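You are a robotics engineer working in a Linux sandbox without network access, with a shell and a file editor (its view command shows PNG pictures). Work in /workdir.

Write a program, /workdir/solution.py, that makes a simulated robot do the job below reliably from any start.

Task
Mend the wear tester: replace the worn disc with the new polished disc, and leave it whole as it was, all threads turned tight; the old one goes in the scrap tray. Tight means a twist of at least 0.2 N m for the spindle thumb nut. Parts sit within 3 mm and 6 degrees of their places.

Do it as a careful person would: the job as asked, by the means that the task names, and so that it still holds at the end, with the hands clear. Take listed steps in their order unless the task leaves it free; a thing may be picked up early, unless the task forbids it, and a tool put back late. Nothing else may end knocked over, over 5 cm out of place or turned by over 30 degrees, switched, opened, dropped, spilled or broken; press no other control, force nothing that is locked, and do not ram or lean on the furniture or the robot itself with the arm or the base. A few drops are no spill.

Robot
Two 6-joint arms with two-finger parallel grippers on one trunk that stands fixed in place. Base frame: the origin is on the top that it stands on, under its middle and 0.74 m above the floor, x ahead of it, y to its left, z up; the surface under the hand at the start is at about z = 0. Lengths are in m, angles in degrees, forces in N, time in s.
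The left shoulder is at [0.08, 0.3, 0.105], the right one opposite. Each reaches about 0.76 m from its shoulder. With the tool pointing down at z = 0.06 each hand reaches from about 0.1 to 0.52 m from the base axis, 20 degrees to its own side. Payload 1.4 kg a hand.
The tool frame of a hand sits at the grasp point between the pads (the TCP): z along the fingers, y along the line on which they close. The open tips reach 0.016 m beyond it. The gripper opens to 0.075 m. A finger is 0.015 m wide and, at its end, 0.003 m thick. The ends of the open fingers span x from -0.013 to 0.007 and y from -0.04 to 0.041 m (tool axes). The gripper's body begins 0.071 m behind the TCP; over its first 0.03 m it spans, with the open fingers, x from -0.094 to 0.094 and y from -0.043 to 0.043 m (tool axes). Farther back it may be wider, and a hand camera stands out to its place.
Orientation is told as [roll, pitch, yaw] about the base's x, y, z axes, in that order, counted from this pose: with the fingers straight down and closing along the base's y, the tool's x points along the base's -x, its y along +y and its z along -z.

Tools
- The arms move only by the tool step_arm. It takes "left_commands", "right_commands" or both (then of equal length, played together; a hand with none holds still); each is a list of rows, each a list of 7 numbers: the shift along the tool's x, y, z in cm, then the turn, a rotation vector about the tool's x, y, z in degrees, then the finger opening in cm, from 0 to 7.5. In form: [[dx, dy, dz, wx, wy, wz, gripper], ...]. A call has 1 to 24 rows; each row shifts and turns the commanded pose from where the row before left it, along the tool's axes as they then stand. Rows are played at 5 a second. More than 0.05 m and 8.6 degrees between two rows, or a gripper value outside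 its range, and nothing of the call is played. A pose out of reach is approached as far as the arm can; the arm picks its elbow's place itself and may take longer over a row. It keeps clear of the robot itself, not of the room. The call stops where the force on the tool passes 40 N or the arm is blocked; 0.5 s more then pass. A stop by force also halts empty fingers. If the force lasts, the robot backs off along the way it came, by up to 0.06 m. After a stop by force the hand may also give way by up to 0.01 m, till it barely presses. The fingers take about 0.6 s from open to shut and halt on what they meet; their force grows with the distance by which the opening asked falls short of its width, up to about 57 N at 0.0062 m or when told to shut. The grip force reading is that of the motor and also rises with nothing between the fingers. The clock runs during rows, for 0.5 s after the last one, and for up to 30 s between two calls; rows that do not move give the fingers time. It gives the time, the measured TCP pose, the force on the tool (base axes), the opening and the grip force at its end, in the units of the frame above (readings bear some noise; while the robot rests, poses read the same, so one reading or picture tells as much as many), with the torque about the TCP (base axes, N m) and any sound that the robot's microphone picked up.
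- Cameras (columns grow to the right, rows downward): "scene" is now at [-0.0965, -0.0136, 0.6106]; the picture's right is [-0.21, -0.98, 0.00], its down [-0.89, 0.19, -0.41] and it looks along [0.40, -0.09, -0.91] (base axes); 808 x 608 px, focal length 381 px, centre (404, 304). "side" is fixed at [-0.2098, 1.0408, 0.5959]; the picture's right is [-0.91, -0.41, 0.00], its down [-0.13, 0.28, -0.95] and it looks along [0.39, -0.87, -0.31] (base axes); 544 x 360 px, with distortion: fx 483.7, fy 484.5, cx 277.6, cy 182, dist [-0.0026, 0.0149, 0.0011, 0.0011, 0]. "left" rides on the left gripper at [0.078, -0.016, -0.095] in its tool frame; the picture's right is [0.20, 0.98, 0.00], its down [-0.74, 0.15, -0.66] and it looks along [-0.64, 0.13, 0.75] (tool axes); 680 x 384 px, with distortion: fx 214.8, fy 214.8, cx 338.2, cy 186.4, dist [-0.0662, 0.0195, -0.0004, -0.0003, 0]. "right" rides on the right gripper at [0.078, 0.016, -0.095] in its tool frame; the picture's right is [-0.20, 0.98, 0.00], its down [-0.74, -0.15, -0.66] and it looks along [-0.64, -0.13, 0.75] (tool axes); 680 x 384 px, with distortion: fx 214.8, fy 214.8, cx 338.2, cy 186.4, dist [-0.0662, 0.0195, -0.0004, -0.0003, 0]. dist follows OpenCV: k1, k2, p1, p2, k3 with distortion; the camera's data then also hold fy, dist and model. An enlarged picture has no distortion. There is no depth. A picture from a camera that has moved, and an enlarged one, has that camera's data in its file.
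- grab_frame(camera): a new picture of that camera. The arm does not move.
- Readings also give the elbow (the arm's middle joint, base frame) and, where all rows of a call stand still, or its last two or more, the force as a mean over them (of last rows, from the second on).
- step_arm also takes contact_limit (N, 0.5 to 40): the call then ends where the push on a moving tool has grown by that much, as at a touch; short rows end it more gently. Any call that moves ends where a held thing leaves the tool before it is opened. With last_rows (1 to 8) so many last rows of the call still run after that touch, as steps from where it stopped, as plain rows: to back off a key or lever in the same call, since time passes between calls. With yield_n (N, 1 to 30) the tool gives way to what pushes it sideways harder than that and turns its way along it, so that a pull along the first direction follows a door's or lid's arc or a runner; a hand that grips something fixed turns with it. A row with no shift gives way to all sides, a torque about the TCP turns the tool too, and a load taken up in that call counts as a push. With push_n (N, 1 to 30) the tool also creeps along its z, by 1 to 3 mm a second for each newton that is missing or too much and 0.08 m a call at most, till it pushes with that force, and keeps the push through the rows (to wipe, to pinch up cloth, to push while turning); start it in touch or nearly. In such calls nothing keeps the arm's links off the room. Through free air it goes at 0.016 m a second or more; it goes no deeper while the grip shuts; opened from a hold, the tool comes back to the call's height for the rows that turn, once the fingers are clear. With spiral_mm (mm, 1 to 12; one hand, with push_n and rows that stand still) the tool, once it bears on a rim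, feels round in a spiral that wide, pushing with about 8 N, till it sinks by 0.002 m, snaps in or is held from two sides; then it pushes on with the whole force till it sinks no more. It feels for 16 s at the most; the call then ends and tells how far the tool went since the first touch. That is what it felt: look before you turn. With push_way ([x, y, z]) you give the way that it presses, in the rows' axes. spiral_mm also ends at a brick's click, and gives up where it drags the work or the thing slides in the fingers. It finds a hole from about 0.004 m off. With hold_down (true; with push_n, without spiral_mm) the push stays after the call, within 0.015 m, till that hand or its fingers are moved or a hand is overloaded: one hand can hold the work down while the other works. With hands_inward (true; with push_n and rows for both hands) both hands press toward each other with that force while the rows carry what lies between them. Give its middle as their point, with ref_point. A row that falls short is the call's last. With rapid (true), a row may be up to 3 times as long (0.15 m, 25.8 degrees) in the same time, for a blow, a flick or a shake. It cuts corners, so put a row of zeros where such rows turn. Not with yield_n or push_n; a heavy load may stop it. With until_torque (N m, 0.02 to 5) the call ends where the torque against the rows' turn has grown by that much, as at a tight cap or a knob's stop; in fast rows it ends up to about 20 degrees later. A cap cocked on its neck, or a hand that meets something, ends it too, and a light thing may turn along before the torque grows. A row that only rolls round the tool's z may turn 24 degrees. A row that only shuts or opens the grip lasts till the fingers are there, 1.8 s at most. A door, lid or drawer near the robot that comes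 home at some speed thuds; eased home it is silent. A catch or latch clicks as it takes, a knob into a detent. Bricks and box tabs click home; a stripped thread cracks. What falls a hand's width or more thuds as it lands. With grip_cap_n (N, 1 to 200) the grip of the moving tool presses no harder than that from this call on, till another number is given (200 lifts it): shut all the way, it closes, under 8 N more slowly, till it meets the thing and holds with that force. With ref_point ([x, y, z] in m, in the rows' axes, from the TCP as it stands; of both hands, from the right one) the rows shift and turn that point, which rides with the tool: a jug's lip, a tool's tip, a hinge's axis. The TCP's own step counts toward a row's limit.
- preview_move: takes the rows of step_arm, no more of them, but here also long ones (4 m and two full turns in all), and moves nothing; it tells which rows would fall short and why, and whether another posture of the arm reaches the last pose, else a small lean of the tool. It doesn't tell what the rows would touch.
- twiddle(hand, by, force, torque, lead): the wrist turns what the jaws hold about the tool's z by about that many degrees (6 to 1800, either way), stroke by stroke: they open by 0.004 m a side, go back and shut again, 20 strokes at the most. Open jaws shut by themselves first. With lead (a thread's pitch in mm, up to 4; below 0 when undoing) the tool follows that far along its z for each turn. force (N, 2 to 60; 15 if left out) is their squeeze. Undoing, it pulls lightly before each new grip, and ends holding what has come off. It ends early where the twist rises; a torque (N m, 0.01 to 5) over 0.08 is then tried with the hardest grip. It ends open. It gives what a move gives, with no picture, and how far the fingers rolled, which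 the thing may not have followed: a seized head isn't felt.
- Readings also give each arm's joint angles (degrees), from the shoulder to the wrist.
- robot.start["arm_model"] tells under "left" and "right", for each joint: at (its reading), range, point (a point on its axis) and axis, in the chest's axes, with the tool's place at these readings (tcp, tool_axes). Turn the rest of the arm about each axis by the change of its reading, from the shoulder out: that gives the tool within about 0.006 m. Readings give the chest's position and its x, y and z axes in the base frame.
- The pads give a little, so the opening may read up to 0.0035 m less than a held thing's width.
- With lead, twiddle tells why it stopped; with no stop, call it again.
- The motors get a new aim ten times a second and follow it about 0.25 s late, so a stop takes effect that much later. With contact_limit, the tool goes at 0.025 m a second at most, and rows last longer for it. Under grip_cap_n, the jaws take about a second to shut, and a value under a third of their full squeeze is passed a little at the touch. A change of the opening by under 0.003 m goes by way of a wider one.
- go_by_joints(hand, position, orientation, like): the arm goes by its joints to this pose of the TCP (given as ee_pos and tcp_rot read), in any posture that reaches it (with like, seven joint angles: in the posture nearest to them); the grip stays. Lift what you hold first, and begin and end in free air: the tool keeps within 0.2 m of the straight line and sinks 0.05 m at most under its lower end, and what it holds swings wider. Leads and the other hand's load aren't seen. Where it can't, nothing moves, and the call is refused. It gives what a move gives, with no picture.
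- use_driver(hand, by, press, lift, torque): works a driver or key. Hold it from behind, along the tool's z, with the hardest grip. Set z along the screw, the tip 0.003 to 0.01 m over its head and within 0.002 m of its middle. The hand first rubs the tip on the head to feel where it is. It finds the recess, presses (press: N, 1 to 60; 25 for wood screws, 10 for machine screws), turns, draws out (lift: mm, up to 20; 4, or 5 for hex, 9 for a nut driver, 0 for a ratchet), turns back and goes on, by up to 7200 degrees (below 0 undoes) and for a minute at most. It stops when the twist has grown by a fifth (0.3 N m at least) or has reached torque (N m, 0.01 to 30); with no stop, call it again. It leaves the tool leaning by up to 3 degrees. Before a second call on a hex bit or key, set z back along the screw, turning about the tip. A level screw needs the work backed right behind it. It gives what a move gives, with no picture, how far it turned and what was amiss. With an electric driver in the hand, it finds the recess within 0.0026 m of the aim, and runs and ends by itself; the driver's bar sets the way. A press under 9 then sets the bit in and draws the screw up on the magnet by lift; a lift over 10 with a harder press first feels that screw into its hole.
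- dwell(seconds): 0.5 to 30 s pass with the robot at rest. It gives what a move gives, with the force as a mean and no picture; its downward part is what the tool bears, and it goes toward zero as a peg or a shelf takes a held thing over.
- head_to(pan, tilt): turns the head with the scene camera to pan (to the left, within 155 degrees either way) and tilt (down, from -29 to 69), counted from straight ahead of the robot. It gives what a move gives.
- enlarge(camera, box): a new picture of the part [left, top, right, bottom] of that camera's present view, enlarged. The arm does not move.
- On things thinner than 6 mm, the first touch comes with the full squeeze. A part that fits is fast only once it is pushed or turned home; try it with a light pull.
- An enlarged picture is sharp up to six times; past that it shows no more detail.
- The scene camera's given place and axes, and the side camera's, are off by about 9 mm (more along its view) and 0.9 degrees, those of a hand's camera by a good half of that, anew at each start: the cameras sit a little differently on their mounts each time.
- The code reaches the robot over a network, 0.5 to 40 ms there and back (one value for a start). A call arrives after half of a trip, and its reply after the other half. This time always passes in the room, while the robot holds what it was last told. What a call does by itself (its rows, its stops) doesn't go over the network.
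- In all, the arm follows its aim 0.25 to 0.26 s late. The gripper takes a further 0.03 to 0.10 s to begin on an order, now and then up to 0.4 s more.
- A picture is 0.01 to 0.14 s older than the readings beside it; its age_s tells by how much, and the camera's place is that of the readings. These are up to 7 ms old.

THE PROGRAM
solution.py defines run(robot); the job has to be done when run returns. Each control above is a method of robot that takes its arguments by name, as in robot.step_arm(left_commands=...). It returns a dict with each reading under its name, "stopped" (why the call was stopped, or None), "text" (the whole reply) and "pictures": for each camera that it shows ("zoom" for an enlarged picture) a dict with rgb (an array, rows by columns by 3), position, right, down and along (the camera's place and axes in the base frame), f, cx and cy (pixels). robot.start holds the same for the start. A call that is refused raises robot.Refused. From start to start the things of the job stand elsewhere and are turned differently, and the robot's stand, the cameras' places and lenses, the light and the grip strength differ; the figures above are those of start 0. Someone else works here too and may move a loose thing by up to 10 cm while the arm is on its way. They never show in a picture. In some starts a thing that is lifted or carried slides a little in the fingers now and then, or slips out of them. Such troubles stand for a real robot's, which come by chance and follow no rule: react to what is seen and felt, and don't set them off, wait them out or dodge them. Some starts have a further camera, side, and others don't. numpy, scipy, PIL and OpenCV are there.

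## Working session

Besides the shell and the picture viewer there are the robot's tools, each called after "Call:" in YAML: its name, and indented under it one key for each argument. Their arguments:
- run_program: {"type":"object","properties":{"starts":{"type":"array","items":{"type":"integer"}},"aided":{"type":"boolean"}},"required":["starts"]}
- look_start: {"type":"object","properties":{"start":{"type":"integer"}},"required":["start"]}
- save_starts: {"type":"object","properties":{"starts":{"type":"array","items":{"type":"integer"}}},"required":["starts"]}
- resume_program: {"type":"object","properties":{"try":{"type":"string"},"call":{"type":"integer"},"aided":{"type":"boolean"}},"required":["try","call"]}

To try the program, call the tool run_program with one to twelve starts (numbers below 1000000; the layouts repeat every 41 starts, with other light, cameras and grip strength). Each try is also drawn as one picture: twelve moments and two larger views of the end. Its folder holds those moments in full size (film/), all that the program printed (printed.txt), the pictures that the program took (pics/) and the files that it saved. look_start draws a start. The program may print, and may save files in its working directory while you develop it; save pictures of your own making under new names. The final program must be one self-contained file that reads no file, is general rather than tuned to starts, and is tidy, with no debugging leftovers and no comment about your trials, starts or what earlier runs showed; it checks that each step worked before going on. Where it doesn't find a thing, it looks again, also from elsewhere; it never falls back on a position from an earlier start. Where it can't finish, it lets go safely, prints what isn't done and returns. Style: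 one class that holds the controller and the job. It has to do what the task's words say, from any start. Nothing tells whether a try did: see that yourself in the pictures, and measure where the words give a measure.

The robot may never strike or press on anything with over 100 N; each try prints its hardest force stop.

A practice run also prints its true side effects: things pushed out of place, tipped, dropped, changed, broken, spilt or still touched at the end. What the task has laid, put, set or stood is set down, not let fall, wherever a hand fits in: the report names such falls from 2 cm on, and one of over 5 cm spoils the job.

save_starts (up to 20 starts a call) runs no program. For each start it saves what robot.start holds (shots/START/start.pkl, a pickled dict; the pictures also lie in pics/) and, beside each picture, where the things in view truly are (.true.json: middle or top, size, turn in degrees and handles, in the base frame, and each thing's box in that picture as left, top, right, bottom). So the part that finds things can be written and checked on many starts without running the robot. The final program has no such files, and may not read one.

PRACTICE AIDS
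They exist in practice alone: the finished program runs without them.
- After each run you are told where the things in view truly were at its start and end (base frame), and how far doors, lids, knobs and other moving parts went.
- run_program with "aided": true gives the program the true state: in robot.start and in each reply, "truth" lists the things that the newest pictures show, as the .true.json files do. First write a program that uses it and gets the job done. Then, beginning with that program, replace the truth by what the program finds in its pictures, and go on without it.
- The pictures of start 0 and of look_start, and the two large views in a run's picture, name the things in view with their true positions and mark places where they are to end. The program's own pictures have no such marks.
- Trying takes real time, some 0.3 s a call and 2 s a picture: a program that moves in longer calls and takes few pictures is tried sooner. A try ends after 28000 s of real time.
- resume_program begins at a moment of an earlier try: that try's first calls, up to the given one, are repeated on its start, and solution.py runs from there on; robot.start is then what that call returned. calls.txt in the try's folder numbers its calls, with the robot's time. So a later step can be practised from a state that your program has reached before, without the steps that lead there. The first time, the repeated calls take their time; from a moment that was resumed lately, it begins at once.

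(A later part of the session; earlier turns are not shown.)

```bash
cd /workdir/dev; sed -n 1,400p p7_job.py
```

```text
# ---------------------------------------------------------------- the job

class WearTesterRepair:
    """Strips the tester, swaps its disc and builds it up again.

    Poses are kept in the base frame as the scene camera sees it. Each hand's readings are corrected
    by what its own camera shows. A step that goes wrong raises RuntimeError and is tried again.
    """

    def __init__(self, robot):
        self.robot = robot
        self.right, self.left = self.hands = [self.make_hand(name) for name in ('right', 'left')]
        self.active = self.right
        self.pin_known, self.tight = False, True
        self.nut_rise, self.misses = 0.0, 0
        self.first_pictures = []
        self.scene_error = np.eye(4)
        self.places = {name: ('lost', np.eye(4)) for name in THINGS}
        self.places.update({name: (support, seat(name, support)) for name, support in AS_FOUND.items()})
        self.table = np.zeros(GRID.shape[:2])
        self.stray = np.ones(GRID.shape[:2])
        self.note(robot.start)
        for hand in self.hands:
            hand.aim = hand.read

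    def make_hand(self, name):
        start = self.robot.start
        return NS(name=name, arm=arm_geometry(start['arm_model'][name], np.array(start['chest position'])),
                  side=1 if name == 'left' else -1, lens=start['pictures'][name], mount=nominal_mount(name), offset=np.zeros(3), skew=np.eye(4),
                  calibrated=False, errors={}, trim=np.zeros(6), opening=WIDE_OPEN, holds=None, width=0.0)

    def other(self, hand):
        return self.left if hand is self.right else self.right

    # ------------------------------------------------------------ readings and moves

    def note(self, reply):
        for hand in self.hands:
            if hand.name + '_ee_pos' in reply:
                hand.read = shift(*reply[hand.name + '_ee_pos'])
                hand.read[:3, :3] = Rotation.from_euler('xyz', reply[hand.name + '_tcp_rot'], degrees=True).as_matrix()
                hand.read = hand.read @ FINGERS_DOWN
                hand.gap = reply[hand.name + '_finger_gap']
                hand.twist = reply[hand.name + '_ft_torque'][2]
        return reply

    def skew_at(self, hand, T):
        plane = turn(z=polar(hand.arm, T)[0])
        return plane @ hand.skew @ inv(plane)

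    def pose(self, hand):
        """Where the tool truly is."""
        return at(self.skew_at(hand, hand.read) @ hand.read, hand.read[:3, 3] + hand.offset)

    def as_read(self, hand, T):
        """What the readings say when the tool truly is at T."""
        T = at(T, T[:3, 3] - hand.offset)
        return at(inv(self.skew_at(hand, T)) @ T, T[:3, 3])

    def learn_pose(self, hand, T):
        """Notes that the tool truly is at T, and remembers the readings' error hereabouts."""
        plane = turn(z=polar(hand.arm, hand.read)[0])
        hand.offset = T[:3, 3] - hand.read[:3, 3]
        hand.skew = at(inv(plane) @ T @ inv(hand.read) @ plane, 0)
        hand.errors = {xy: error for xy, error in hand.errors.items() if np.linalg.norm(T[:2, 3] - xy) > 0.08}
        hand.errors[tuple(T[:2, 3])] = hand.offset, hand.skew

    def expect_error(self, hand, T):
        """Takes on the readings' error that was seen nearest to T."""
        if hand.errors:
            hand.offset, hand.skew = hand.errors[min(hand.errors, key=lambda xy: np.linalg.norm(T[:2, 3] - xy))]

    def play(self, hand, rows, **options):
        """Plays rows; after a stop the robot's aim is where the tool stands."""
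        self.active = hand
        for first in range(0, len(rows), 24):
            reply = self.note(self.robot.step_arm(**{hand.name + '_commands': rows[first:first + 24]}, **options))
            if reply['stopped'] or any('out of reach' in key for key in reply):
                hand.aim, hand.trim = hand.read, np.zeros(6)
                return False
        return True

    def follow(self, hand, aims, pace=8 * MM, rest=1, **options):
        """Takes the robot's aim through these poses by at most pace a row; tells whether it got to the end."""
        rows, swing = [], min(pace * 6, (20 if options.get('rapid') else 8) * DEG)
        opening = 0.0 if hand.holds else hand.opening * 100
        for aim in aims:
            d = difference(aim, hand.aim)
            count = int(max(np.linalg.norm(d[:3]) / pace, np.linalg.norm(d[3:]) / swing)) + 1
            poses = [blend(hand.aim, aim, k / count) for k in range(count + 1)]
            for A, B in zip(poses, poses[1:]):
                step = inv(A) @ B
                rows.append([*step[:3, 3] * 100, *rotvec(step) / DEG, opening])
            hand.aim = aim
        rows += [[0] * 6 + [opening]] * rest
        ended = self.play(hand, [[float(v) for v in row] for row in rows], **options)
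        self.check_hold(hand)
        return ended

    def drive(self, hand, goals, pace=8 * MM, rest=1, **options):
        """Like follow, but for true poses of the tool."""
        return self.follow(hand, [nudged(self.as_read(hand, goal), hand.trim) for goal in goals], pace, rest, **options)

    def move(self, hand, goals, pace=8 * MM, **options):
        if not self.drive(hand, goals, pace, **options):
            raise RuntimeError(f'the {hand.name} arm was stopped on its way')

    def descend(self, hand, goal, tolerance=1 * MM, tries=3, height_counts=True):
        """Comes down on the goal and takes up the joints' lag, at the last with a hop."""
        lags = []
        for attempt in range(tries):
            lags.append(np.clip(difference(hand.aim, hand.read), -MOST_LAG, MOST_LAG))
            hand.trim = lags[-1] if attempt < 2 else np.r_[(lags[1] + lags[-1])[:2] / 2, lags[1][2:]]
            self.move(hand, [raised(goal, 10 * MM)] * (attempt > 1) + [goal], 6 * MM)
            miss = difference(goal, self.pose(hand))
            if np.linalg.norm(miss * (1, 1, 0.7 if height_counts else 0.2, 0.05, 0.05, 0.05)) < tolerance:
                break
            if np.linalg.norm(miss[3:]) < 0.6 * DEG:
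                goal = at(self.pose(hand), goal[:3, 3])
        return miss

    def set_fingers(self, hand, opening):
        hand.opening = min(opening, WIDE_OPEN)
        self.follow(hand, [], rest=3)

    def grip(self, hand, name, width):
        self.set_fingers(hand, 0.0)
        hand.width = width
        if abs(hand.gap - width + 0.5 * MM) > 4 * MM:
            self.lose(name)

    def check_hold(self, hand):
        if hand.holds and hand.gap < hand.width / 2:
            name, hand.holds = hand.holds, None
            self.lose(name, 'slipped out of the fingers')

    # ------------------------------------------------------------ what is where

    def root(self, name):
        """The thing that stands on the table and bears this one (or a hand, or 'lost')."""
        support = self.places[name][0]
        return name if support == 'table' else self.root(support) if support in THINGS else support

    def where(self, name):
        support, local = self.places[name]
        if support in THINGS:
            return self.where(support) @ local
        holder = [hand for hand in self.hands if hand.name == support]
        return self.pose(holder[0]) @ local if holder else local

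    def lose(self, name, how='is not where it was'):
        if name == 'bridge' == self.places['pin'][0]:
            self.places['pin'] = ('lost', self.where('pin'))
        self.places[name] = ('lost', self.where(name))
        raise RuntimeError(f'the {name} {how}')

    def astray(self, name):
        """Whether a thing lies about otherwise than upright on the table."""
        support, T = self.places[name]
        return support == 'table' and (tilt_of(T) > 1 or T[2, 3] > 10 * MM)

    def bodies(self, root):
        return [(THINGS[name].solids, self.where(name)) for name in self.places if self.root(name) == root]

    def standing(self, but=None):
        """All bodies on the table, but those of one root."""
        return [body for name, (support, _) in self.places.items() if support == 'table' and name != but
                for body in self.bodies(name)]

    def ground(self, name):
        """All that a loose thing can lie on."""
        return self.standing(name) + [TABLE]

    def assign(self, name, support, local):
        self.places[name] = (support, local)
        if name == 'bridge' and self.places['pin'][0] == 'bridge':
            drop = PIN_DROP.get(support, PIN_DROP['hand'])
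            self.places['pin'] = ('bridge', shift(BUSH, 0, -drop) @ turn(z=yaw_of(self.places['pin'][1])))

    @contextmanager
    def supposing(self, name, support, local):
        """For the time being, takes a part to be there."""
        last = self.places[name]
        self.assign(name, support, local)
        try:
            yield
        finally:
            self.assign(name, *last)

    def extent(self, name):
        """How far a part, with what it bears and what goes through it, reaches below and above its foot."""
        bodies = [(THINGS[name].solids, np.eye(4))]
        bodies += [(THINGS[other].solids, local) for other, (support, local) in self.places.items() if support == name]
        heights = corners_of(bodies)[:, 2]
        return max(-heights.min(), 0.0), max(heights.max(), engagement(name, self.places[name][0]))

    def gripper(self, hand):
        return finger_solids(hand.gap) + GRIPPER_BODY, self.pose(hand)

    def links(self, hand, read):
        """The arm as segments with their radii."""
        joints = [hand.arm.base, *posture(hand.arm, read).joints]
        return list(zip(joints, joints[1:], (0.05, 0.055, 0.05, 0.045)))

    # ------------------------------------------------------------ looking

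    def picture(self, camera, box=None):
        if box is None:
            return self.robot.grab_frame(camera=camera)['pictures'][camera]
        return self.robot.enlarge(camera=camera, box=box)['pictures']['zoom']

    def scene_view(self, box=None):
        view = make_view(self.picture('scene', box))
        view.pose = self.scene_error @ view.pose
        return view

    def hand_view(self, hand, points=None):
        """A picture by the hand's camera, enlarged on these points."""
        lens = make_view(hand.lens, self.pose(hand) @ hand.mount)
        return make_view(self.picture(hand.name, None if points is None else zoom_box(lens, points)), lens.pose)

    def fit(self, view, bodies, others, pivot, sigma, search, spacing, restarts=0):
        return fit_shapes(view, bodies, others, pivot, np.array(sigma), search, spacing, restarts)

    def calibrate(self, hand):
        """Finds how the camera sits on the hand from the outline of the open fingers."""
        fingers = self.gripper(hand)
        outline = np.vstack([line for solid in fingers[0] for line in solid.lines])
        view = self.hand_view(hand, padded(carry(fingers[1], outline), 8 * MM))
        found = self.fit(view, [(fingers[0] + BACKDROP, fingers[1])], [], fingers[1], [0.004] * 3 + [0.006] * 3,
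                         0.012, 1.5 * MM, RESTARTS)
        hand.calibrated = found.share > 0.68
        if hand.calibrated:
            hand.mount = inv(fingers[1]) @ inv(found.motion) @ fingers[1] @ hand.mount

    def introduce(self, hand):
        """Before a hand's first work: ties its readings to the scene by a look at the tester from afar."""
        if hand.errors:
            return
        bearing = polar(hand.arm, self.where('tester'))[0]
        if not hand.calibrated:
            self.set_fingers(hand, WIDE_OPEN)
            self.calibrate(hand)
        for aside in (0, -25, 25):
            if not hand.calibrated:
                self.look_out(hand, bearing + aside)
                self.calibrate(hand)
        if not hand.calibrated:
            raise RuntimeError(f'the {hand.name} camera does not show its fingers')
        self.look_out(hand, bearing)
        if not any(self.look_at(hand, 'tester', search) for search in (0.03, 0.06, 0.1)):
            self.lose('tester')

    def hidden(self, view, bodies, margin=12 * MM):
        """Pixels of a view that the robot or these bodies cover."""
        clouds = [padded(carry(T, solid.corners), margin) for solids, T in bodies for solid in solids]
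        clouds += [padded(np.array([POLE[0], 0.3 * UP]), 1.2 * POLE[2])]
        for hand in self.hands:
            solids, T = self.gripper(hand)
            clouds += [padded(carry(T, solid.corners), 5 * MM) for solid in solids]
            if np.linalg.norm(view.pose[:3, 3] - T[:3, 3]) > 0.15:
                clouds += [padded(np.array([a, b]), 1.2 * radius) for a, b, radius in self.links(hand, hand.read)]
                clouds += [corners_of([(CAMERA_BODY, T)] + self.bodies(hand.name))]
        return outline_mask(view, clouds)

    def survey(self):
        """Notes where the table is bare and where things other than the job's stand; gives the picture."""
        view = self.scene_view()
        colours, seen = top_view(view, self.hidden(view, self.standing()), 0.0)
        bare = cv2.medianBlur(likeness(colours, GREEN).astype(np.float32), 3) > 0.3
        self.table[seen] = np.where(bare, 1, -1)[seen]
        self.map_strays()
        self.overview = NS(**{**vars(view), 'rgb': None})
        return view.rgb

    def map_strays(self):
        stray = cv2.morphologyEx((self.table < 0).astype(np.uint8), cv2.MORPH_OPEN, np.ones((5, 5))) > 0
        self.stray = (distance_transform_edt(~stray) - distance_transform_edt(stray)) * CELL

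    def enter(self, name, T):
        """Notes a thing that was found; the table that it hides no longer counts as taken by a stray."""
        self.assign(name, 'table', T)
        covered = outline_mask(self.overview, [padded(corners_of(self.bodies(name)), 12 * MM)])
        self.table[(sample(covered, project(self.overview, GRID)) > 0) & (self.table < 0)] = 0
        self.map_strays()

    def view_by(self, hand, points=None):
        """A picture by a hand's camera, or the scene's if there is no hand, enlarged on these points."""
        if hand:
            return self.hand_view(hand, points)
        return self.scene_view(None if points is None else zoom_box(self.overview, points))

    def spot(self, name, hand=None):
        """Looks for a thing that stands upright anywhere on the table."""
        wide, others = self.view_by(hand), self.obstacles(None)
        hidden = self.hidden(wide, self.standing())
        with self.supposing(name, 'table', np.eye(4)):
            shape = self.bodies(name)

        def fit_at(view, T, sigma, search, restarts=0):
            bodies = [(solids, T @ local) for solids, local in shape]
            found = self.fit(view, bodies + [TABLE], others, T, sigma, search, 2.5 * MM, restarts)
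            return found, found.motion @ T

        guesses = [fit_at(wide, T, [0.02, 0.02, 0.008, 0.01, 0.01, 0.12], 0.02)
                   for T in likely_places(wide, hidden, THINGS[name], 4)]
        guesses = [(found.merit, T) for found, T in guesses if abs(found.d[2]) < 0.035]
        if not guesses:
            return False
        T = max(guesses, key=lambda guess: guess[0])[1]
        view = self.view_by(hand, padded(carry(T, corners_of(shape)), 0.025))
        found, T = fit_at(view, T, [0.01] * 3 + [0.02, 0.02, 0.05], 0.01, RESTARTS)
        if found.share < 0.55 or found.count < 25:
            return False
        if name == 'tester':
            self.right.errors, self.left.errors = {}, {}
        if name == 'tester' and not hand:
            self.scene_error = upright(T, 0) @ inv(T) @ self.scene_error
        else:
            T = at(T, back_project(view, project(view, T[:3, 3]), 0.0)[0])
        self.enter(name, upright(T, 0))
        return True

    def identify(self, name, view, guesses, sigma, search, pivot=None, least=0.45):
        """A part's pose by the best fit from these guesses that finds the least share of its edges, or None.
        A part is rather taken to rest on a face."""
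        part, best = THINGS[name], (0.0, None)
        others = [body for body in self.obstacles(None) if body[0] is not part.solids] + [TABLE]
        for T in guesses:
            slack = 3 if pivot is None and (part is BRIDGE or nearest_rest(part, T) is None) else 1
            found = self.fit(view, [(part.solids, T)], others, shift(*middle(part, T)) if pivot is None else pivot,
                             np.multiply(sigma, (1, 1, 1, slack, slack, 1)), search, part.spacing)
            T = found.motion @ T
            if found.share > least and found.count > 20:
                match = colour_match(view, (part.solids, T), others)
                score = found.evidence * (0.05 + min(match, 0.3)) * (0.8 if nearest_rest(part, T) is None else 1.0)
                if score > best[0] and (name != 'pin' or pivot is not None or match > 0.3):
                    best = score, T
        return best[1]

    def may_lie_at(self, T):
        """Whether a place is within reach and not within a large stray, which may bear pictures of the parts."""
        near = np.linalg.norm(GRID[..., :2] - T[:2, 3], axis=-1) < 0.05
        reach = min(np.linalg.norm(T[:3, 3] - hand.arm.base) for hand in self.hands)
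        return reach < 0.6 and self.stray[near].min(initial=0) > -0.05

    def search(self, name, hand=None):
        """Looks for a part that may lie anyhow and anywhere, and makes sure of it from close by."""
        part, wide, last, ground = THINGS[name], self.view_by(hand), self.places[name], self.ground(name)
        alike = ['tray'] if part is BRIDGE else THINGS if hand and name.endswith('disc') else AS_FOUND
        hidden = self.hidden(wide, [(THINGS[other].solids, self.where(other)) for other in alike
                                    if self.root(other) in THINGS], 2 * MM)
        sigma = [0.008, 0.008, 0.015 if part is BRIDGE else 0.002, 0.05, 0.05, 0.25]
        candidates = (list(bridge_poses(wide, pixel, hidden, ground) if part is BRIDGE
                           else round_poses(wide, pixel, part, ground))
                      for pixel in sightings(wide, [] if hand else self.first_pictures, hidden, part, last[1][:3, 3]))
        for guesses in islice((guesses for guesses in candidates if guesses and self.may_lie_at(guesses[0])), 4):
            view = self.view_by(hand, padded(corners_of([(part.solids, T) for T in guesses]), 0.025))
            T = self.identify(name, view, guesses, sigma, 0.014, least=0.5 if name == 'pin' else 0.6)
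            if T is not None:
                with self.supposing(name, 'table', settled(part, T, ground)):
                    T = self.examine(name)
                if T is not None:
                    self.enter(name, T)
                    return True
                if hand:
                    break
        return False

    def look_over(self, name):
        """Brings the camera of a hand close over a part, where little hides it; gives that hand."""
        part, T = THINGS[name], self.where(name)
        right, left = (np.linalg.norm(T[:3, 3] - hand.arm.base) for hand in self.hands)
        hand = self.right if right < max(left, 0.5) else self.left
        self.make_way(hand)
        hand.opening = WIDE_OPEN
        bearing, radius, height = polar(hand.arm, shift(*middle(part, T)))[:3] + (0, 0, 0.05 * (part is BRIDGE))
        points, cloud, posts = carry(T, surface_points(part.solids, 8 * MM)), self.cloud(hand), []
        for roll, rise, inward in product((0, -50, 50, -100, 100), (0.07, 0.09, 0.11, 0.14, 0.18), (0, 0.04, 0.08)):
            post = from_polar(hand.arm, [bearing, max(radius - inward, 0.17), height + rise, 0, 0, roll])
            post = self.reachable(hand, post)
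            known, stray, ease = self.clearance(hand, post, cloud, self.obstacles(hand))
            camera, screens = make_view(hand.lens, post @ hand.mount), [(finger_solids(WIDE_OPEN), post)]
            seen = np.mean((cast(self.obstacles(hand, name) + screens, camera.pose[:3, 3], points)[0] > 1)
                           & in_picture(camera, project(camera, points), 70))
            merit = 5 * seen - (rise + inward / 2) / 0.05 - abs(roll) / 100 - 30 * (self.room(hand, post) < 3)
            posts.append((merit + min(known, 0.02) / 0.002 + min(stray, 0.01) / 0.02 + ease, post))
        self.hover(hand, max(posts, key=lambda post: post[0])[1])
        return hand

    def examine(self, name):
        """Takes a close look at a loose part; gives the pose in which it lies, or None if it isn't there."""
        part, hand = THINGS[name], self.look_over(name)
        self.look_beside(hand, name, WIDE)
        T = self.where(name)
        frame = at(T if part is BRIDGE else np.eye(4), middle(part, T))
        guesses = [T] + [frame @ way for way in lies(part)]
        view = self.hand_view(hand, padded(corners_of([(part.solids, T) for T in guesses]), 0.02))
```

```bash
cd /workdir/dev; sed -n 401,730p p7_job.py
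```

```text
        seen = self.identify(name, view, guesses, [0.01, 0.01, 0.015 if part is BRIDGE else 0.004, 0.05, 0.05, 0.25],
                             0.022)
        if seen is None:
            return None
        T = settled(part, seen, self.ground(name))
        self.learn_pose(hand, raised(self.pose(hand), (middle(part, T) - middle(part, seen))[2]))
        return T

    def spot_on_seat(self, name):
        """Looks by a hand's camera whether a lost part sits on one of its seats, or is perched above it."""
        for support in (support for part, support in SEATS if part == name and self.root(support) in THINGS):
            home, free = seat(name, support), engagement(name, support)
            with self.supposing(name, support, raised(home, free * (name != 'pin'))):
                hand = self.look_over(name)
            if not self.look_at(hand, support, WIDE, [(THINGS[name].solids, self.where(support) @ home)]):
                continue
            rises = np.arange(-8 * MM, free, 2 * MM) if name == 'pin' else [self.nut_rise * (name == 'nut'), free]
            if self.sits(hand, name, support, [raised(home, rise) for rise in rises]):
                return True
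        return False

    def find(self, name):
        """Looks for a thing; where it doesn't show, with the arms elsewhere and by the right hand's camera."""
        if name in AS_FOUND:
            self.free_hands()
            if self.spot_on_seat(name):
                return
        look = self.search if name in AS_FOUND else self.spot
        if look(name):
            return
        self.stand_aside(self.left)
        for bearing in (-45, 45, 0, 80, -80, 20, -20):
            self.look_out(self.right, bearing)
            if look(name) or look(name, self.right):
                return
        if name == 'stand' == self.places['new disc'][0]:
            self.lose('new disc')
        raise LookupError(f'the {name} is nowhere to be seen')

    def look_out(self, hand, bearing):
        self.hover(hand, from_polar(hand.arm, [bearing, 0.2, 0.21, -20, 0, 0]))

    def look_beside(self, hand, name, search):
        """For a part that lies loose on the tester: corrects the hand's pose by the tester."""
        if self.places[name][0] == 'table' and middle(THINGS[name], self.where(name))[2] > 0.035:
            self.look_at(hand, 'tester', search)

    def look_at(self, hand, name, search=NARROW, cover=()):
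        """Corrects the hand's pose, and the place of a thing on the table, by the hand's camera; tells whether
        the thing was seen. It may be off by search, and hidden in part by the bodies of cover."""
        self.look_beside(hand, name, search)
        root = self.root(name)
        bodies, T, thing = self.bodies(root), self.where(root), THINGS[root]
        view = self.hand_view(hand, padded(corners_of(bodies), search + 0.002))
        others = self.standing(root) + [self.gripper(hand), *self.bodies(hand.name), *cover]
        pivot = at(turn(z=yaw_of(T)), middle(thing, T) + thing.height / 2 * UP)

        def within(search):
            sigma = [0.01, 0.01, 0.004, 0.02, 0.02, 0.06] if root in AS_FOUND else [search / 3] * 3 + [0.05] * 3
            if search == NARROW:
                sigma = [0.003, 0.003, 0.002, 0.012, 0.012, 0.02]
            if self.astray(root):
                sigma[3:] = 0.05, 0.05, 0.08
            return self.fit(view, bodies + [TABLE], others, pivot, sigma, search, thing.spacing,
                            RESTARTS * (search > NARROW))

        found = within(search)
        if search == NARROW and found.share < 0.6:
            found = max(found, within(WIDE), key=lambda fit: fit.share + 0.1 * (fit is found))
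        if found.share < (0.5 if search == NARROW else 0.54) or found.count < 25:
            return False
        seen = found.motion @ T
        if root != 'tester':
            T = settled(thing, seen, self.ground(root)) if self.astray(root) else upright(seen, T[2, 3])
        pose = T @ inv(seen) @ self.pose(hand)
        if np.any(np.linalg.norm(difference(pose, hand.read).reshape(2, 3), axis=1) > MOST_ERROR):
            return False
        self.places[root] = ('table', T)
        self.learn_pose(hand, pose)
        return True

    def sits(self, hand, name, support, seats):
        """Whether the hand's camera sees a part at one of these places on a support; notes at which. Of the pin it
        also notes how it leans in its bush."""
        part, base, pivot = THINGS[name], self.where(support), None
        guesses = [base @ local for local in seats]
        sigma, search = [0.0007, 0.0007, 0.001, 0.01, 0.01, 0.005], 0.0
        if support == 'tray':
            sigma, search = [0.015, 0.015, 0.002, 0.02, 0.02, 0.01], 0.03
        if name == 'pin':
            sigma, search, pivot = [0.0002, 0.0002, 0.0002, 0.02, 0.02, 0.2], 0.005, base @ shift(BUSH, 0, 12 * MM)
        view = self.hand_view(hand, padded(corners_of([(part.solids, T) for T in guesses]), search + 0.006))
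        seen = self.identify(name, view, guesses, sigma, search, pivot)
        if seen is None:
            return False
        seen = inv(base) @ seen
        local = min(seats, key=lambda local: abs(local[2, 3] - seen[2, 3]))
        if search == 0 and (abs(local[2, 3] - seen[2, 3]) > 5 * MM or tilt_of(seen) > 5):
            return False
        self.assign(name, support, seen if name == 'pin' else local)
        self.pin_known = name == 'pin'
        return True

    def check_seat(self, hand, name):
        """Makes sure that a part sits where it was put."""
        support, local = self.places[name]
        if not self.sits(hand, name, support, [local]):
            self.lose(name)
        if name == 'bridge' and self.places['pin'][0] == 'bridge':
            self.check_seat(hand, 'pin')

    def look_at_load(self, hand):
        """Corrects how the held part sits in the fingers."""
        name = hand.holds
        T = self.where(name)
        bodies = [(THINGS[name].solids, T)]
        others = [body for body in self.bodies(hand.name) if body[0] is not THINGS[name].solids]
        view = self.hand_view(hand, padded(corners_of(bodies), 0.008))
        pivot = self.pose(hand)
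        found = self.fit(view, bodies, others + self.standing() + [self.gripper(hand), TABLE], pivot,
                         [0.002, 0.0007, 0.002, 0.01, 0.04, 0.01], 0.005, 1.2 * MM)
        if found.share > 0.45 and found.count > 20:
            self.places[name] = (hand.name, inv(pivot) @ found.motion @ T)

    # ------------------------------------------------------------ planning

    def room(self, hand, T):
        return posture(hand.arm, self.as_read(hand, T)).room

    def reachable(self, hand, T, room=3.5, most=45):
        """T, leaning outward (by most degrees at most) and then less to the side, so that it is within reach."""
        q = polar(hand.arm, T)
        choices = (from_polar(hand.arm, q - (0, 0, 0, lean, ease * q[4], 0))
                   for ease in (0, 0.3, 0.6, 1) for lean in np.arange(0, most, 1.5))
        return next((choice for choice in choices if self.room(hand, choice) > room), T)

    def cloud(self, hand):
        """Points all over the hand and its load, in the tool frame."""
        return np.vstack([hand_cloud(round(hand.gap if hand.holds else max(hand.gap, hand.opening), 2))]
                         + [carry(inv(self.pose(hand)) @ T, surface_points(solids, 0.012))
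                            for solids, T in self.bodies(hand.name)])

    def clearance(self, hand, T, cloud, bodies):
        """For a cloud on the tool at T: its and the forearm's distance to known things, its distance to strays,
        and its ease, which falls below zero as it nears the arm's own base."""
        points, own = carry(T, cloud), self.links(hand, self.as_read(hand, T))
        other = self.other(hand)
        forearm = np.linspace(*own[2][:2], 6) + hand.offset
        both = np.vstack([forearm, points])
        distances = [distance_to_segment(both, a, b) - radius - 0.025 for a, b, radius in self.links(other, other.read)]
        distances += [distance_to_segment(both, *POLE[:2]) - POLE[2], distance_to_bodies(both, bodies), both[:, 2]]
        nearest = np.min(distances, 0)
        inner = min(distance_to_segment(points, a, b).min() - radius for a, b, radius in own[:2] + [hand.arm.foot])
        return (min(nearest[:6].min() - own[2][2], nearest[6:].min()), cell_values(self.stray, points).min(),
                -(min(inner - 0.025, 0) / 0.013) ** 2)

    def obstacles(self, hand, but=None):
        bodies = [(THINGS[name].solids, self.where(name)) for name in self.places
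                  if but not in (name, self.places[name][0]) and self.root(name) in THINGS]
        return bodies + [self.gripper(other) for other in self.hands if other is not hand]

    def best_stance(self, hand, name, place, grip, spins, rise):
        """The best of the turns about a part's axis for the tool to work there and rise: (merit, tool pose)."""
        cloud = hand_cloud(min(THINGS[name].width + 2 * FINGER_ROOM, WIDE_OPEN))
        cloud, bodies = cloud[cloud[:, 2] < -12 * MM], self.obstacles(hand, name)
        best = (-np.inf, None)
        for spin in spins:
            T = place @ turn(z=spin) @ grip
            room = min(self.room(hand, T), self.room(hand, raised(T, rise)))
            merit = 0.3 * min(room, 12) - (polar(hand.arm, T)[5] / 80) ** 2
            if merit + 5 > best[0]:
                known, stray, ease = self.clearance(hand, T, cloud, bodies)
                merit += min(known, 0.02) / 0.005 + min(stray, 0.02) / 0.02 + ease - 20 * (room < 1 or known < 3 * MM)
                best = max(best, (merit, T), key=lambda stance: stance[0])
        return best

    def stance_on(self, hand, name, target, grip):
        return self.best_stance(hand, name, self.where(target) @ seat(name, target), grip,
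                                [0] if name == 'bridge' else range(0, 360, 10), engagement(name, target) + 0.008)

    def plan_grasp(self, name, target, hands):
        """The hand, and the tool's pose on a part, that suit both where it stands and where it is to go."""
        part, support, place, plans = THINGS[name], self.places[name][0], self.where(name), []
        tips = part.tips if support in THINGS else max(part.tips, 0.8 * MM)
        for hand, (rank, lean), flip in product(hands, enumerate(part.leans), (0, 180) if part is BRIDGE else (0,)):
            grip = grip_on(part, lean, tips)
            if part is BRIDGE:  # the pin has to rise between the gripper's body and its camera
                grip = shift(BUSH) @ turn(z=flip) @ shift(0.02 + 0.09 * np.tan(lean * DEG)) @ grip
            merit, T = self.best_stance(hand, name, place, grip, range(0, 360, part.symmetry or 10),
                                        engagement(name, support) + 0.008)
            if target != 'table':
                merit = min(merit, self.stance_on(hand, name, target, grip)[0])
            plans.append(NS(merit=merit - 0.15 * rank + 2 * (hand is hands[0]), hand=hand, grasp=inv(place) @ T,
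                            width=part.width, way=place[:3, 2], out=UP))
        return max(plans, key=lambda plan: plan.merit)

    def plan_rescue(self, name):
        """A grasp on a part that lies awkwardly; best one by which it can be stood upright."""
        part, T = THINGS[name], self.where(name)
        own = carry(T, surface_points(part.solids, 8 * MM))
        best = NS(merit=-np.inf)
        for hand, (tool, width) in product(self.hands, grips_around(part, T)):
            way = -tool[:3, 2]
            out = unit(np.maximum(T[:3, 2], (-1, -1, 0))) if self.places[name][0] == 'bridge' else way
            path = [shift(*step) @ tool for step in (0 * way, 0.02 * way, 0.04 * way, 0.06 * way, 0.07 * out)]
            room = min(self.room(hand, pose) for pose in path)
            if room < 1:
                continue
            down = resting_grip(part, inv(tool) @ T)
            awkward = tilt_of(inv(T) @ tool @ FINGERS_DOWN) / 5 if name == 'pin' else down.rest / 18
            merit = (0.3 * min(room, 10) - 2 * (hand is self.left) - abs(down.tilt - down.rest) / 10 - awkward
                     - (polar(hand.arm, tool)[5] / 100) ** 2 + way[2])
            if merit + 7 < best.merit:
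                continue
            bodies, cloud = self.obstacles(hand, name), hand_cloud(min(width + 2 * FINGER_ROOM, WIDE_OPEN))
            known, stray, ease = np.min([self.clearance(hand, raised(pose, 4 * MM), cloud, bodies) for pose in path], 0)
            scrape = min(distance_to_bodies(own + out * back, bodies).min() for back in (0.01, 0.02, 0.04))
            merit += (min(known, 4 * MM) + min(scrape, 0)) / MM - 10 * (known < MM) + min(stray, 0.02) / 0.007 + ease
            if merit > best.merit:
                best = NS(merit=merit, hand=hand, grasp=inv(T) @ tool, width=width, way=way, out=out)
        return best

    def plan(self, name, target):
        """How to take a part for its way to the target or, where that can't be, for setting it down more handily."""
        if name == 'pin' or (tilt_of(self.where(name)) > 45 if name == 'bridge' else self.astray(name)):
            return self.plan_rescue(name)
        plan = self.plan_grasp(name, target, [self.left, self.right] if target == 'tray' else [self.right])
        if plan.merit < -5 and self.places[name][0] == 'table':
            plan = self.plan_grasp(name, 'table', self.hands) if name == 'bridge' else self.plan_rescue(name)
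            plan.merit -= 10
        return plan

    def parking(self, hand, name, down):
        """A tool pose that sets the held part down on bare table, clear of everything and handy for taking it again."""
        part, base, held = THINGS[name], self.right.arm.base, self.places[name]
        under = distance_to_bodies((GRID + 0.003 * UP).reshape(-1, 3), self.standing()).reshape(self.table.shape)
        free = distance_transform_edt((self.table > 0) & (under > 0.005)) * CELL
        grip = turn(z=-yaw_of(down.tool @ FINGERS_DOWN)) @ down.tool
        lying = settled(part, tipped(part, grip @ held[1], down.rest), [TABLE])
        shape = carry(lying, surface_points(part.solids, 0.01))
        usual = hand is self.right and down.tilt == 0 and tilt_of(grip) > 152 and part is not BRIDGE
        stances = []
        for roll in (0, -30, 30) if usual else range(-150, 181, 30):
            spots = []
            for bearing, radius in product(np.arange(-110, 111, 5), np.arange(0.19, 0.39, 0.015)):
                place = shift(*base) @ turn(z=bearing) @ shift(radius) @ turn(z=roll)
                margin = cell_values(free, carry(place, shape)).min()
                far = np.linalg.norm(place[:2, 3] - self.where('tester')[:2, 3])
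                if margin > 0.012 and np.linalg.norm(place[:3, 3] - hand.arm.base) < 0.5:
                    spots.append((min(margin, 0.055) / 0.012 - far / 0.25 - abs(radius - 0.27) / 0.15, place))
            tried = [(merit + self.best_stance(hand, name, raised(place, 5 * MM), grip, [0], 0.03)[0], place)
                     for merit, place in sorted(spots, key=lambda spot: -spot[0])[:40]]
            if tried:
                merit, place = max(tried, key=lambda stance: stance[0])
                if down.rest or part is BRIDGE:
                    with self.supposing(name, 'table', place @ lying):
                        merit += 2 * max(self.plan(name, AS_FOUND[name]).merit, -15)
                stances.append((merit, place @ grip))
        if not stances:
            raise RuntimeError(f'there is no free place for the {name}')
        return max(stances, key=lambda stance: stance[0])[1]

    def travel(self, hand, goal):
        """Goes to a pose in free air by the lowest and shortest way that is clear and within reach."""
        cloud, bodies = self.cloud(hand), self.obstacles(hand)
        start, end = polar(hand.arm, self.pose(hand)), polar(hand.arm, goal)
        top, best = max(start[2], end[2]), (-np.inf, None)
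        for inward, lift in product((0.0, 0.05, 0.1, 0.16), (0.0, 0.03, 0.06, 0.1, 0.15, -0.03, -0.06)):
            cost = (abs(lift) + inward) / 0.1
            if -cost < best[0]:
                continue
            corners = np.array([start] * 3 + [end] * 3)
            corners[1:5, 2] = min(top + lift, max(top, 0.25))
            corners[2:4, 1] = np.minimum(corners[2:4, 1], max(start[1] - inward, end[1] - inward, 0.18))
            path = [self.reachable(hand, from_polar(hand.arm, q)) for a, b in zip(corners, corners[1:])
                    for q in np.linspace(a, b, int(np.ceil(np.linalg.norm((b - a) / WAYPOINT))) + 1)[1:]] or [goal]
            gaps = np.array([(*self.clearance(hand, T, cloud, bodies), self.room(hand, T)) for T in path])
            lack = np.minimum(gaps.min(0) - np.min([gaps[0], gaps[-1], (0.025, 0.015, 0, 3)], 0), 0)
            best = max(best, (np.sum(lack / (2 * MM, 0.015, 1, 0.5)) - cost, path), key=lambda way: way[0])
        hand.trim = hand.trim * 0
        self.move(hand, best[1], 0.03)

    # ------------------------------------------------------------ handling parts

    def hover(self, hand, goal):
        self.expect_error(hand, goal)
        self.travel(hand, self.reachable(hand, goal))

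    def hover_over(self, hand, name, goal):
        """Brings the tool to a pose over a thing and makes sure that the thing is there."""
        self.hover(hand, goal)
        if not self.look_at(hand, name, WIDE):
            self.lose(self.root(name))

    def approach(self, name, plan):
        """Brings the open fingers to just short of a part."""
        hand = plan.hand

        def goal(back):
            return shift(*plan.way * back) @ self.where(name) @ plan.grasp

        tips = carry(goal(0), FINGERTIP)
        above = ((corners_of([(THINGS[name].solids, self.where(name))]) - tips) @ plan.way).max()
        top = above + self.extent(name)[1] - THINGS[name].height
        threaded = (name, self.places[name][0]) == ('nut', 'tester')
        hand.opening = NUT_OPENING if threaded else min(plan.width + 2 * FINGER_ROOM, WIDE_OPEN)
        self.hover_over(hand, name, goal(top + 0.025))
        self.descend(hand, self.reachable(hand, goal(min(above + 0.006, 0.022))), tries=1)

    def pick(self, name, plan):
        hand, support = plan.hand, self.places[name][0]
        threaded = (name, support) == ('nut', 'tester')
        self.approach(name, plan)
        free = not threaded or self.nut_rise >= THREAD
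        if free:
            self.look_at(hand, name)
            self.descend(hand, self.where(name) @ plan.grasp, 1.2 * MM)
            self.grip(hand, name, plan.width)
            held = centred(THINGS[name], inv(self.pose(hand)) @ self.where(name), inv(plan.grasp))
        if threaded and not (free and self.comes_up(hand, self.nut_level())):
            self.unscrew(hand, self.where(name) @ plan.grasp)
            held = inv(plan.grasp)
        rise = 0.03 if self.astray(name) else engagement(name, support) + 0.008
        if name == 'bridge' == self.places['pin'][0] and tilt_of(self.where(name)) > 45:
            self.places['pin'], rise = ('lost', self.where('pin')), 0.07  # head down, the pin slides out
        self.assign(name, hand.name, held)
        hand.holds = name
        clear = shift(*plan.out * rise) @ self.pose(hand)
        self.move(hand, [clear, self.reachable(hand, shift(*plan.out * (0.018 + self.extent(name)[0])) @ clear)], 6 * MM)
        self.look_at_load(hand)
```

```bash
cd /workdir/dev; sed -n 731,1041p p7_job.py
```

```text
    def touch_down(self, hand, goal):
        """Lowers the load toward the goal until it no longer follows, then eases off; gives its height over the goal."""
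        high = self.pose(hand)[2, 3] - goal[2, 3]
        for _ in range(8):
            before, aim = high, max(high - PRESS, min(high, 0) - PRESS / 2)
            self.move(hand, [raised(goal, aim)], 4 * MM)
            high = self.pose(hand)[2, 3] - goal[2, 3]
            if before - high < 2 * MM or (high < 2.5 * MM and high - aim > 5 * MM):
                break
        self.move(hand, [raised(goal, high - 2 * MM)], rest=0)
        return high

    def release(self, hand, name, support, local):
        """Opens the fingers and takes them up past the part; a tool that leans far first draws back."""
        hand.holds = None
        self.assign(name, support, local)
        self.set_fingers(hand, hand.width + 2 * FINGER_ROOM)
        T = self.pose(hand) @ shift(z=-0.025 * (tilt_of(self.pose(hand)) < 144))
        top = corners_of([(THINGS[name].solids, self.where(name))])[:, 2].max()
        rise = max(top + self.extent(name)[1] - THINGS[name].height + 0.02 - carry(T, FINGERTIP)[2], 0)
        self.move(hand, [self.reachable(hand, raised(T, share * rise)) for share in np.linspace(0, 1, 4)], 0.012)

    def set_down(self, hand):
        name, part = hand.holds, THINGS[hand.holds]
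        self.survey()
        down = resting_grip(part, self.places[name][1])
        self.misses = 0
        goal = self.parking(hand, name, down)
        margin = self.extent(name)[0] + (0.04 if down.tilt else 0.012)
        self.hover(hand, raised(goal, margin + 0.028))
        self.descend(hand, self.reachable(hand, raised(goal, margin)), tries=1)
        high = self.touch_down(hand, raised(goal, max(-lowest(finger_solids(hand.gap), goal), 0)))
        if high < 0.02:
            self.learn_pose(hand, raised(self.pose(hand), -high))
        T = tipped(part, self.where(name), down.rest)
        self.release(hand, name, 'table', settled(part, raised(T, -lowest(part.solids, T)), [TABLE]))
        if down.tilt or high > 0.02 or not self.look_at(hand, name, 0.012):
            T = self.examine(name)
            if T is None:
                self.lose(name)
            self.enter(name, T)

    def let_go(self, hand):
        """Lowers the load onto whatever is under it, and leaves it there."""
        name = hand.holds
        self.touch_down(hand, raised(self.pose(hand), -lowest(THINGS[name].solids, self.where(name))))
        self.release(hand, name, 'table', self.where(name))

    def put_on(self, hand, target):
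        name = hand.holds
        depth = engagement(name, target)
        T = self.stance_on(hand, name, target, inv(self.places[name][1]))[1]
        local = inv(self.where(target)) @ T @ self.places[name][1]
        aside = carry(turn(z=137 * self.misses), [1.2 * MM * (self.misses > 1), 0, 0])

        def goal(height=0.0):
            return self.where(target) @ shift(*aside + height * UP) @ local @ inv(self.places[name][1])

        hover = depth + 0.028 + self.extent(name)[0] / 2
        if target == 'pin' and not self.pin_known:
            self.hover_over(hand, target, goal(hover) @ shift(-0.025))
            self.check_seat(hand, 'pin')
        self.hover_over(hand, target, goal(hover))
        self.look_at_load(hand)
        self.descend(hand, self.reachable(hand, goal(depth + 0.012)), tries=1)
        self.misses += 1
        if name == 'nut':
            self.screw(hand, goal(THREAD))
        else:
            self.look_at(hand, target)
            self.descend(hand, goal(depth + 0.003), height_counts=False)
            self.pin_known = False
            if self.touch_down(hand, goal()) > (10 if target == 'tray' else 3) * MM:
                raise RuntimeError(f'the {name} did not go home')
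        self.misses = 0
        self.release(hand, name, target, local)
        if name != 'nut':
            self.look_at(hand, target)
            self.check_seat(hand, name)

    # ------------------------------------------------------------ the thumb nut

    def rehearse(self, hand, T, way):
        """Rolls the tool from the pose T about the spindle, from end to end of the wrist's range, in the way
        that loosens (1) or tightens (-1). Gives this stroke with the aims that keep the tool on its course."""
        def rolled(spin):
            axis = self.where('tester')
            return self.reachable(hand, axis @ turn(z=spin - polar(hand.arm, T)[5]) @ inv(axis) @ T, 5.5, 6.5)

        free = [spin for spin in range(-120, 121, 5) if self.room(hand, rolled(spin)) > 5.5]
        if len(free) < 10:
            raise RuntimeError('the nut is out of reach')
        spins = np.linspace(min(free), max(free), 5)[::way]
        midway, stances, aims = rolled(spins[2]), [rolled(spin) for spin in spins], []
        for stance in stances:
            hand.trim = difference(hand.aim, hand.read)
            self.move(hand, [midway] * (not aims) + [stance], 0.06, rapid=True)
            self.look_at(hand, 'tester')
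            aims.append(nudged(hand.aim, difference(stance, self.pose(hand))))
        return NS(first=stances[0], angle=spins[-1] - spins[0], aims=aims)

    def roll(self, hand, aims):
        if not self.follow(hand, aims, 0.06, rapid=True):
            raise RuntimeError(f'the {hand.name} wrist was stopped')

    def roll_back(self, hand, stroke, height):
        """Returns to the stroke's beginning and brings the whole stroke over the spindle at this height."""
        self.roll(hand, stroke.aims[-2::-1])
        if not self.look_at(hand, 'tester'):
            self.lose('tester')
        miss = difference(at(stroke.first, (*stroke.first[:2, 3], height)), self.pose(hand))
        stroke.aims = [nudged(aim, miss) for aim in stroke.aims]
        self.follow(hand, stroke.aims[:1], rest=0)

    def nut_level(self):
        """The tool's height when it grips the nut."""
        return self.where('nut')[2, 3] + THINGS['nut'].tips + FINGERTIP[2]

    def nut_turned(self, angle):
        self.nut_rise = np.clip(self.nut_rise + PITCH * angle / 360, 0, THREAD)
        self.places['nut'] = ('tester', raised(seat('nut', 'tester'), self.nut_rise))
        self.tight = False

    def take_nut(self, hand, stroke):
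        self.set_fingers(hand, NUT_OPENING)
        self.roll_back(hand, stroke, self.nut_level())
        self.grip(hand, 'nut', THINGS['nut'].width)

    def comes_up(self, hand, level):
        """Tries the nut with a light pull; if it comes up from this level, it stays up."""
        aim, before = hand.aim, hand.read[2, 3]
        self.follow(hand, [raised(aim, 13 * MM)], 5 * MM)
        if hand.read[2, 3] - before > 3 * MM:
            self.look_at(hand, 'tester')
            if self.pose(hand)[2, 3] - level > 3 * MM:
                return True
        self.follow(hand, [aim], rest=0)
        return False

    def unscrew(self, hand, T):
        """Turns the nut off, stroke by stroke, and ends holding it."""
        self.set_fingers(hand, NUT_OPENING)
        stroke = self.rehearse(hand, T, 1)
        for _ in range(int(1.7 * THREAD / PITCH * 360 / stroke.angle)):
            self.take_nut(hand, stroke)
            self.roll(hand, stroke.aims[1:])
            self.nut_turned(stroke.angle)
            if self.nut_rise > THREAD - 2 * PITCH and self.comes_up(hand, self.nut_level()):
                self.nut_rise = THREAD
                return
        raise RuntimeError('the nut does not come off')

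    def screw(self, hand, T):
        """Starts the held nut on the thread, which it meets with the tool at T, runs it down and tightens it."""
        stroke = self.rehearse(hand, raised(T, 9 * MM), -1)
        self.roll_back(hand, stroke, stroke.first[2, 3])
        self.descend(hand, raised(stroke.first, -6 * MM))
        self.move(hand, [raised(stroke.first, -18 * MM)], 3 * MM)
        self.follow(hand, [raised(aim, -16 * MM) for aim in stroke.aims[1:]], 0.03)
        stroke.aims = [raised(aim, -10 * MM) for aim in stroke.aims]
        self.follow(hand, stroke.aims[-1:], rest=0)
        if self.comes_up(hand, T[2, 3]):
            raise RuntimeError('the nut did not catch the thread')
        hand.holds = None
        self.nut_turned(stroke.angle)
        self.tighten(hand, stroke)

    def tighten(self, hand, stroke):
        """Runs the nut down; near its seat in short steps, until the twist is great enough."""
        for _ in range(int(1.7 * THREAD / PITCH * 360 / -stroke.angle)):
            self.take_nut(hand, stroke)
            self.nut_turned(stroke.angle)
            if self.nut_rise > PITCH / 3:
                self.roll(hand, stroke.aims[1:])
                continue
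            for A, B in zip(stroke.aims, stroke.aims[1:]):
                for share in (0.25, 0.5, 0.75, 1.0):
                    self.roll(hand, [blend(A, B, share)])
                    if hand.twist > TIGHT:
                        self.nut_rise, self.tight = 0.0, True
                        return
        raise RuntimeError('the nut does not get tight')

    def retighten(self, plan):
        self.approach('nut', plan)
        self.tighten(plan.hand, self.rehearse(plan.hand, self.where('nut') @ plan.grasp, -1))
        self.release(plan.hand, 'nut', 'tester', seat('nut', 'tester'))

    # ------------------------------------------------------------ the whole job

    def is_at(self, name, target):
        support, local = self.places[name]
        if support != target or target == 'table':
            return support == target and (name == 'pin' or not self.astray(name))
        return self.tight if name == 'nut' else (local - seat(name, target))[2, 3] < 3 * MM

    def transfer(self, name, target):
        """Brings a part from wherever it is now to the target; one that lies awkwardly is first stood on the table."""
        for _ in range(8):
            self.find_lost()
            if self.is_at(name, target):
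                return
            if target == 'pin':
                self.transfer('pin', 'bridge')
            if name == 'bridge' == self.places['pin'][0] and 45 < tilt_of(self.where(name)) < 105:
                self.transfer('pin', 'table')
            self.free_hands(name)
            hand = next((hand for hand in self.hands if hand.holds == name), None)
            if hand is None:
                plan = self.plan(name, target)
                if plan.merit < -35:
                    raise RuntimeError(f'the {name} is out of reach')
                hand = plan.hand
                self.make_way(hand)
                if name == 'nut' and self.places[name][0] == target and self.nut_rise < THREAD:
                    self.retighten(plan)
                    continue
                self.pick(name, plan)
            self.make_way(hand)
            if target != 'table' and self.can_fit(hand, target):
                self.put_on(hand, target)
            else:
                self.set_down(hand)
        raise RuntimeError(f'the {name} cannot be taken in the right way')

    def free_hands(self, but=None):
        for hand in self.hands:
            if hand.holds not in (None, but):
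                self.set_down(hand)

    def can_fit(self, hand, target):
        """Whether the held part sits in the fingers so that it can go on the target."""
        name, held = hand.holds, self.places[hand.holds][1]
        if 180 - tilt_of(held) > {'nut': 6, 'pin': MOST_LEAN + 5}.get(name, TABLE_LEAN):
            return False
        if hand is self.left and target != 'tray':
            return False
        return self.misses % 5 < 4 and self.stance_on(hand, name, target, inv(held))[0] > -5

    def stand_aside(self, hand):
        if polar(hand.arm, hand.read)[0] * hand.side < 30:
            self.look_out(hand, 50 * hand.side)

    def make_way(self, hand):
        """Takes the other arm out of this one's way, and makes this one ready."""
        self.stand_aside(self.other(hand))
        self.introduce(hand)

    def back_off(self):
        """After a setback: lifts the hand from among the things or, where that can't be, swings it to its own side."""
        hand = self.active
        if not hand.holds:
            self.set_fingers(hand, max(hand.gap + 2 * FINGER_ROOM, NUT_OPENING))
        lifted = [raised(self.pose(hand), rise) for rise in (0.015, 0.03, 0.045)]
        if not self.drive(hand, [self.reachable(hand, T) for T in lifted if T[2, 3] < 0.22]):
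            q = polar(hand.arm, self.pose(hand))
            aside = from_polar(hand.arm, q + (6 * hand.side, np.clip(0.27 - q[1], -0.03, 0.03), 0, 0, 0, 0))
            if self.clearance(hand, aside, self.cloud(hand), self.obstacles(hand))[0] > 0:
                self.drive(hand, [self.reachable(hand, aside)])

    def find_lost(self):
        for name in THINGS:
            if self.places[name][0] == 'lost':
                self.find(name)

    def persist(self, action, *arguments):
        for attempt in range(8):
            try:
                if attempt:
                    self.back_off()
                return action(*arguments)
            except (RuntimeError, self.robot.Refused) as setback:
                print('Setback:', setback)
        raise RuntimeError('too many setbacks')

    def prepare(self):
        self.first_pictures = [self.survey()]
        self.find_lost()
        self.make_way(self.right)
        self.first_pictures.append(self.survey())

    def withdraw(self):
        """Sets down whatever is held and takes the hands clear."""
        for hand in (hand for hand in self.hands if hand.holds):
            try:
                self.set_down(hand)
            except RuntimeError:
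                if hand.holds:
                    self.let_go(hand)
        for hand in self.active, self.other(self.active):
            self.look_out(hand, 50 * hand.side)

    def run(self, steps=STEPS):
        remaining = list(steps)
        try:
            if not self.first_pictures:
                self.persist(self.prepare)
            while remaining:
                self.persist(self.transfer, *remaining[0])
                remaining.pop(0)
        except (RuntimeError, LookupError) as reason:
            print(f'Not done ({reason}):', '; '.join(f'{name} to {target}' for name, target in remaining))
        try:
            self.persist(self.withdraw)
        except RuntimeError:
            print('The hands could not be taken clear.')


def run(robot):
    WearTesterRepair(robot).run()
```

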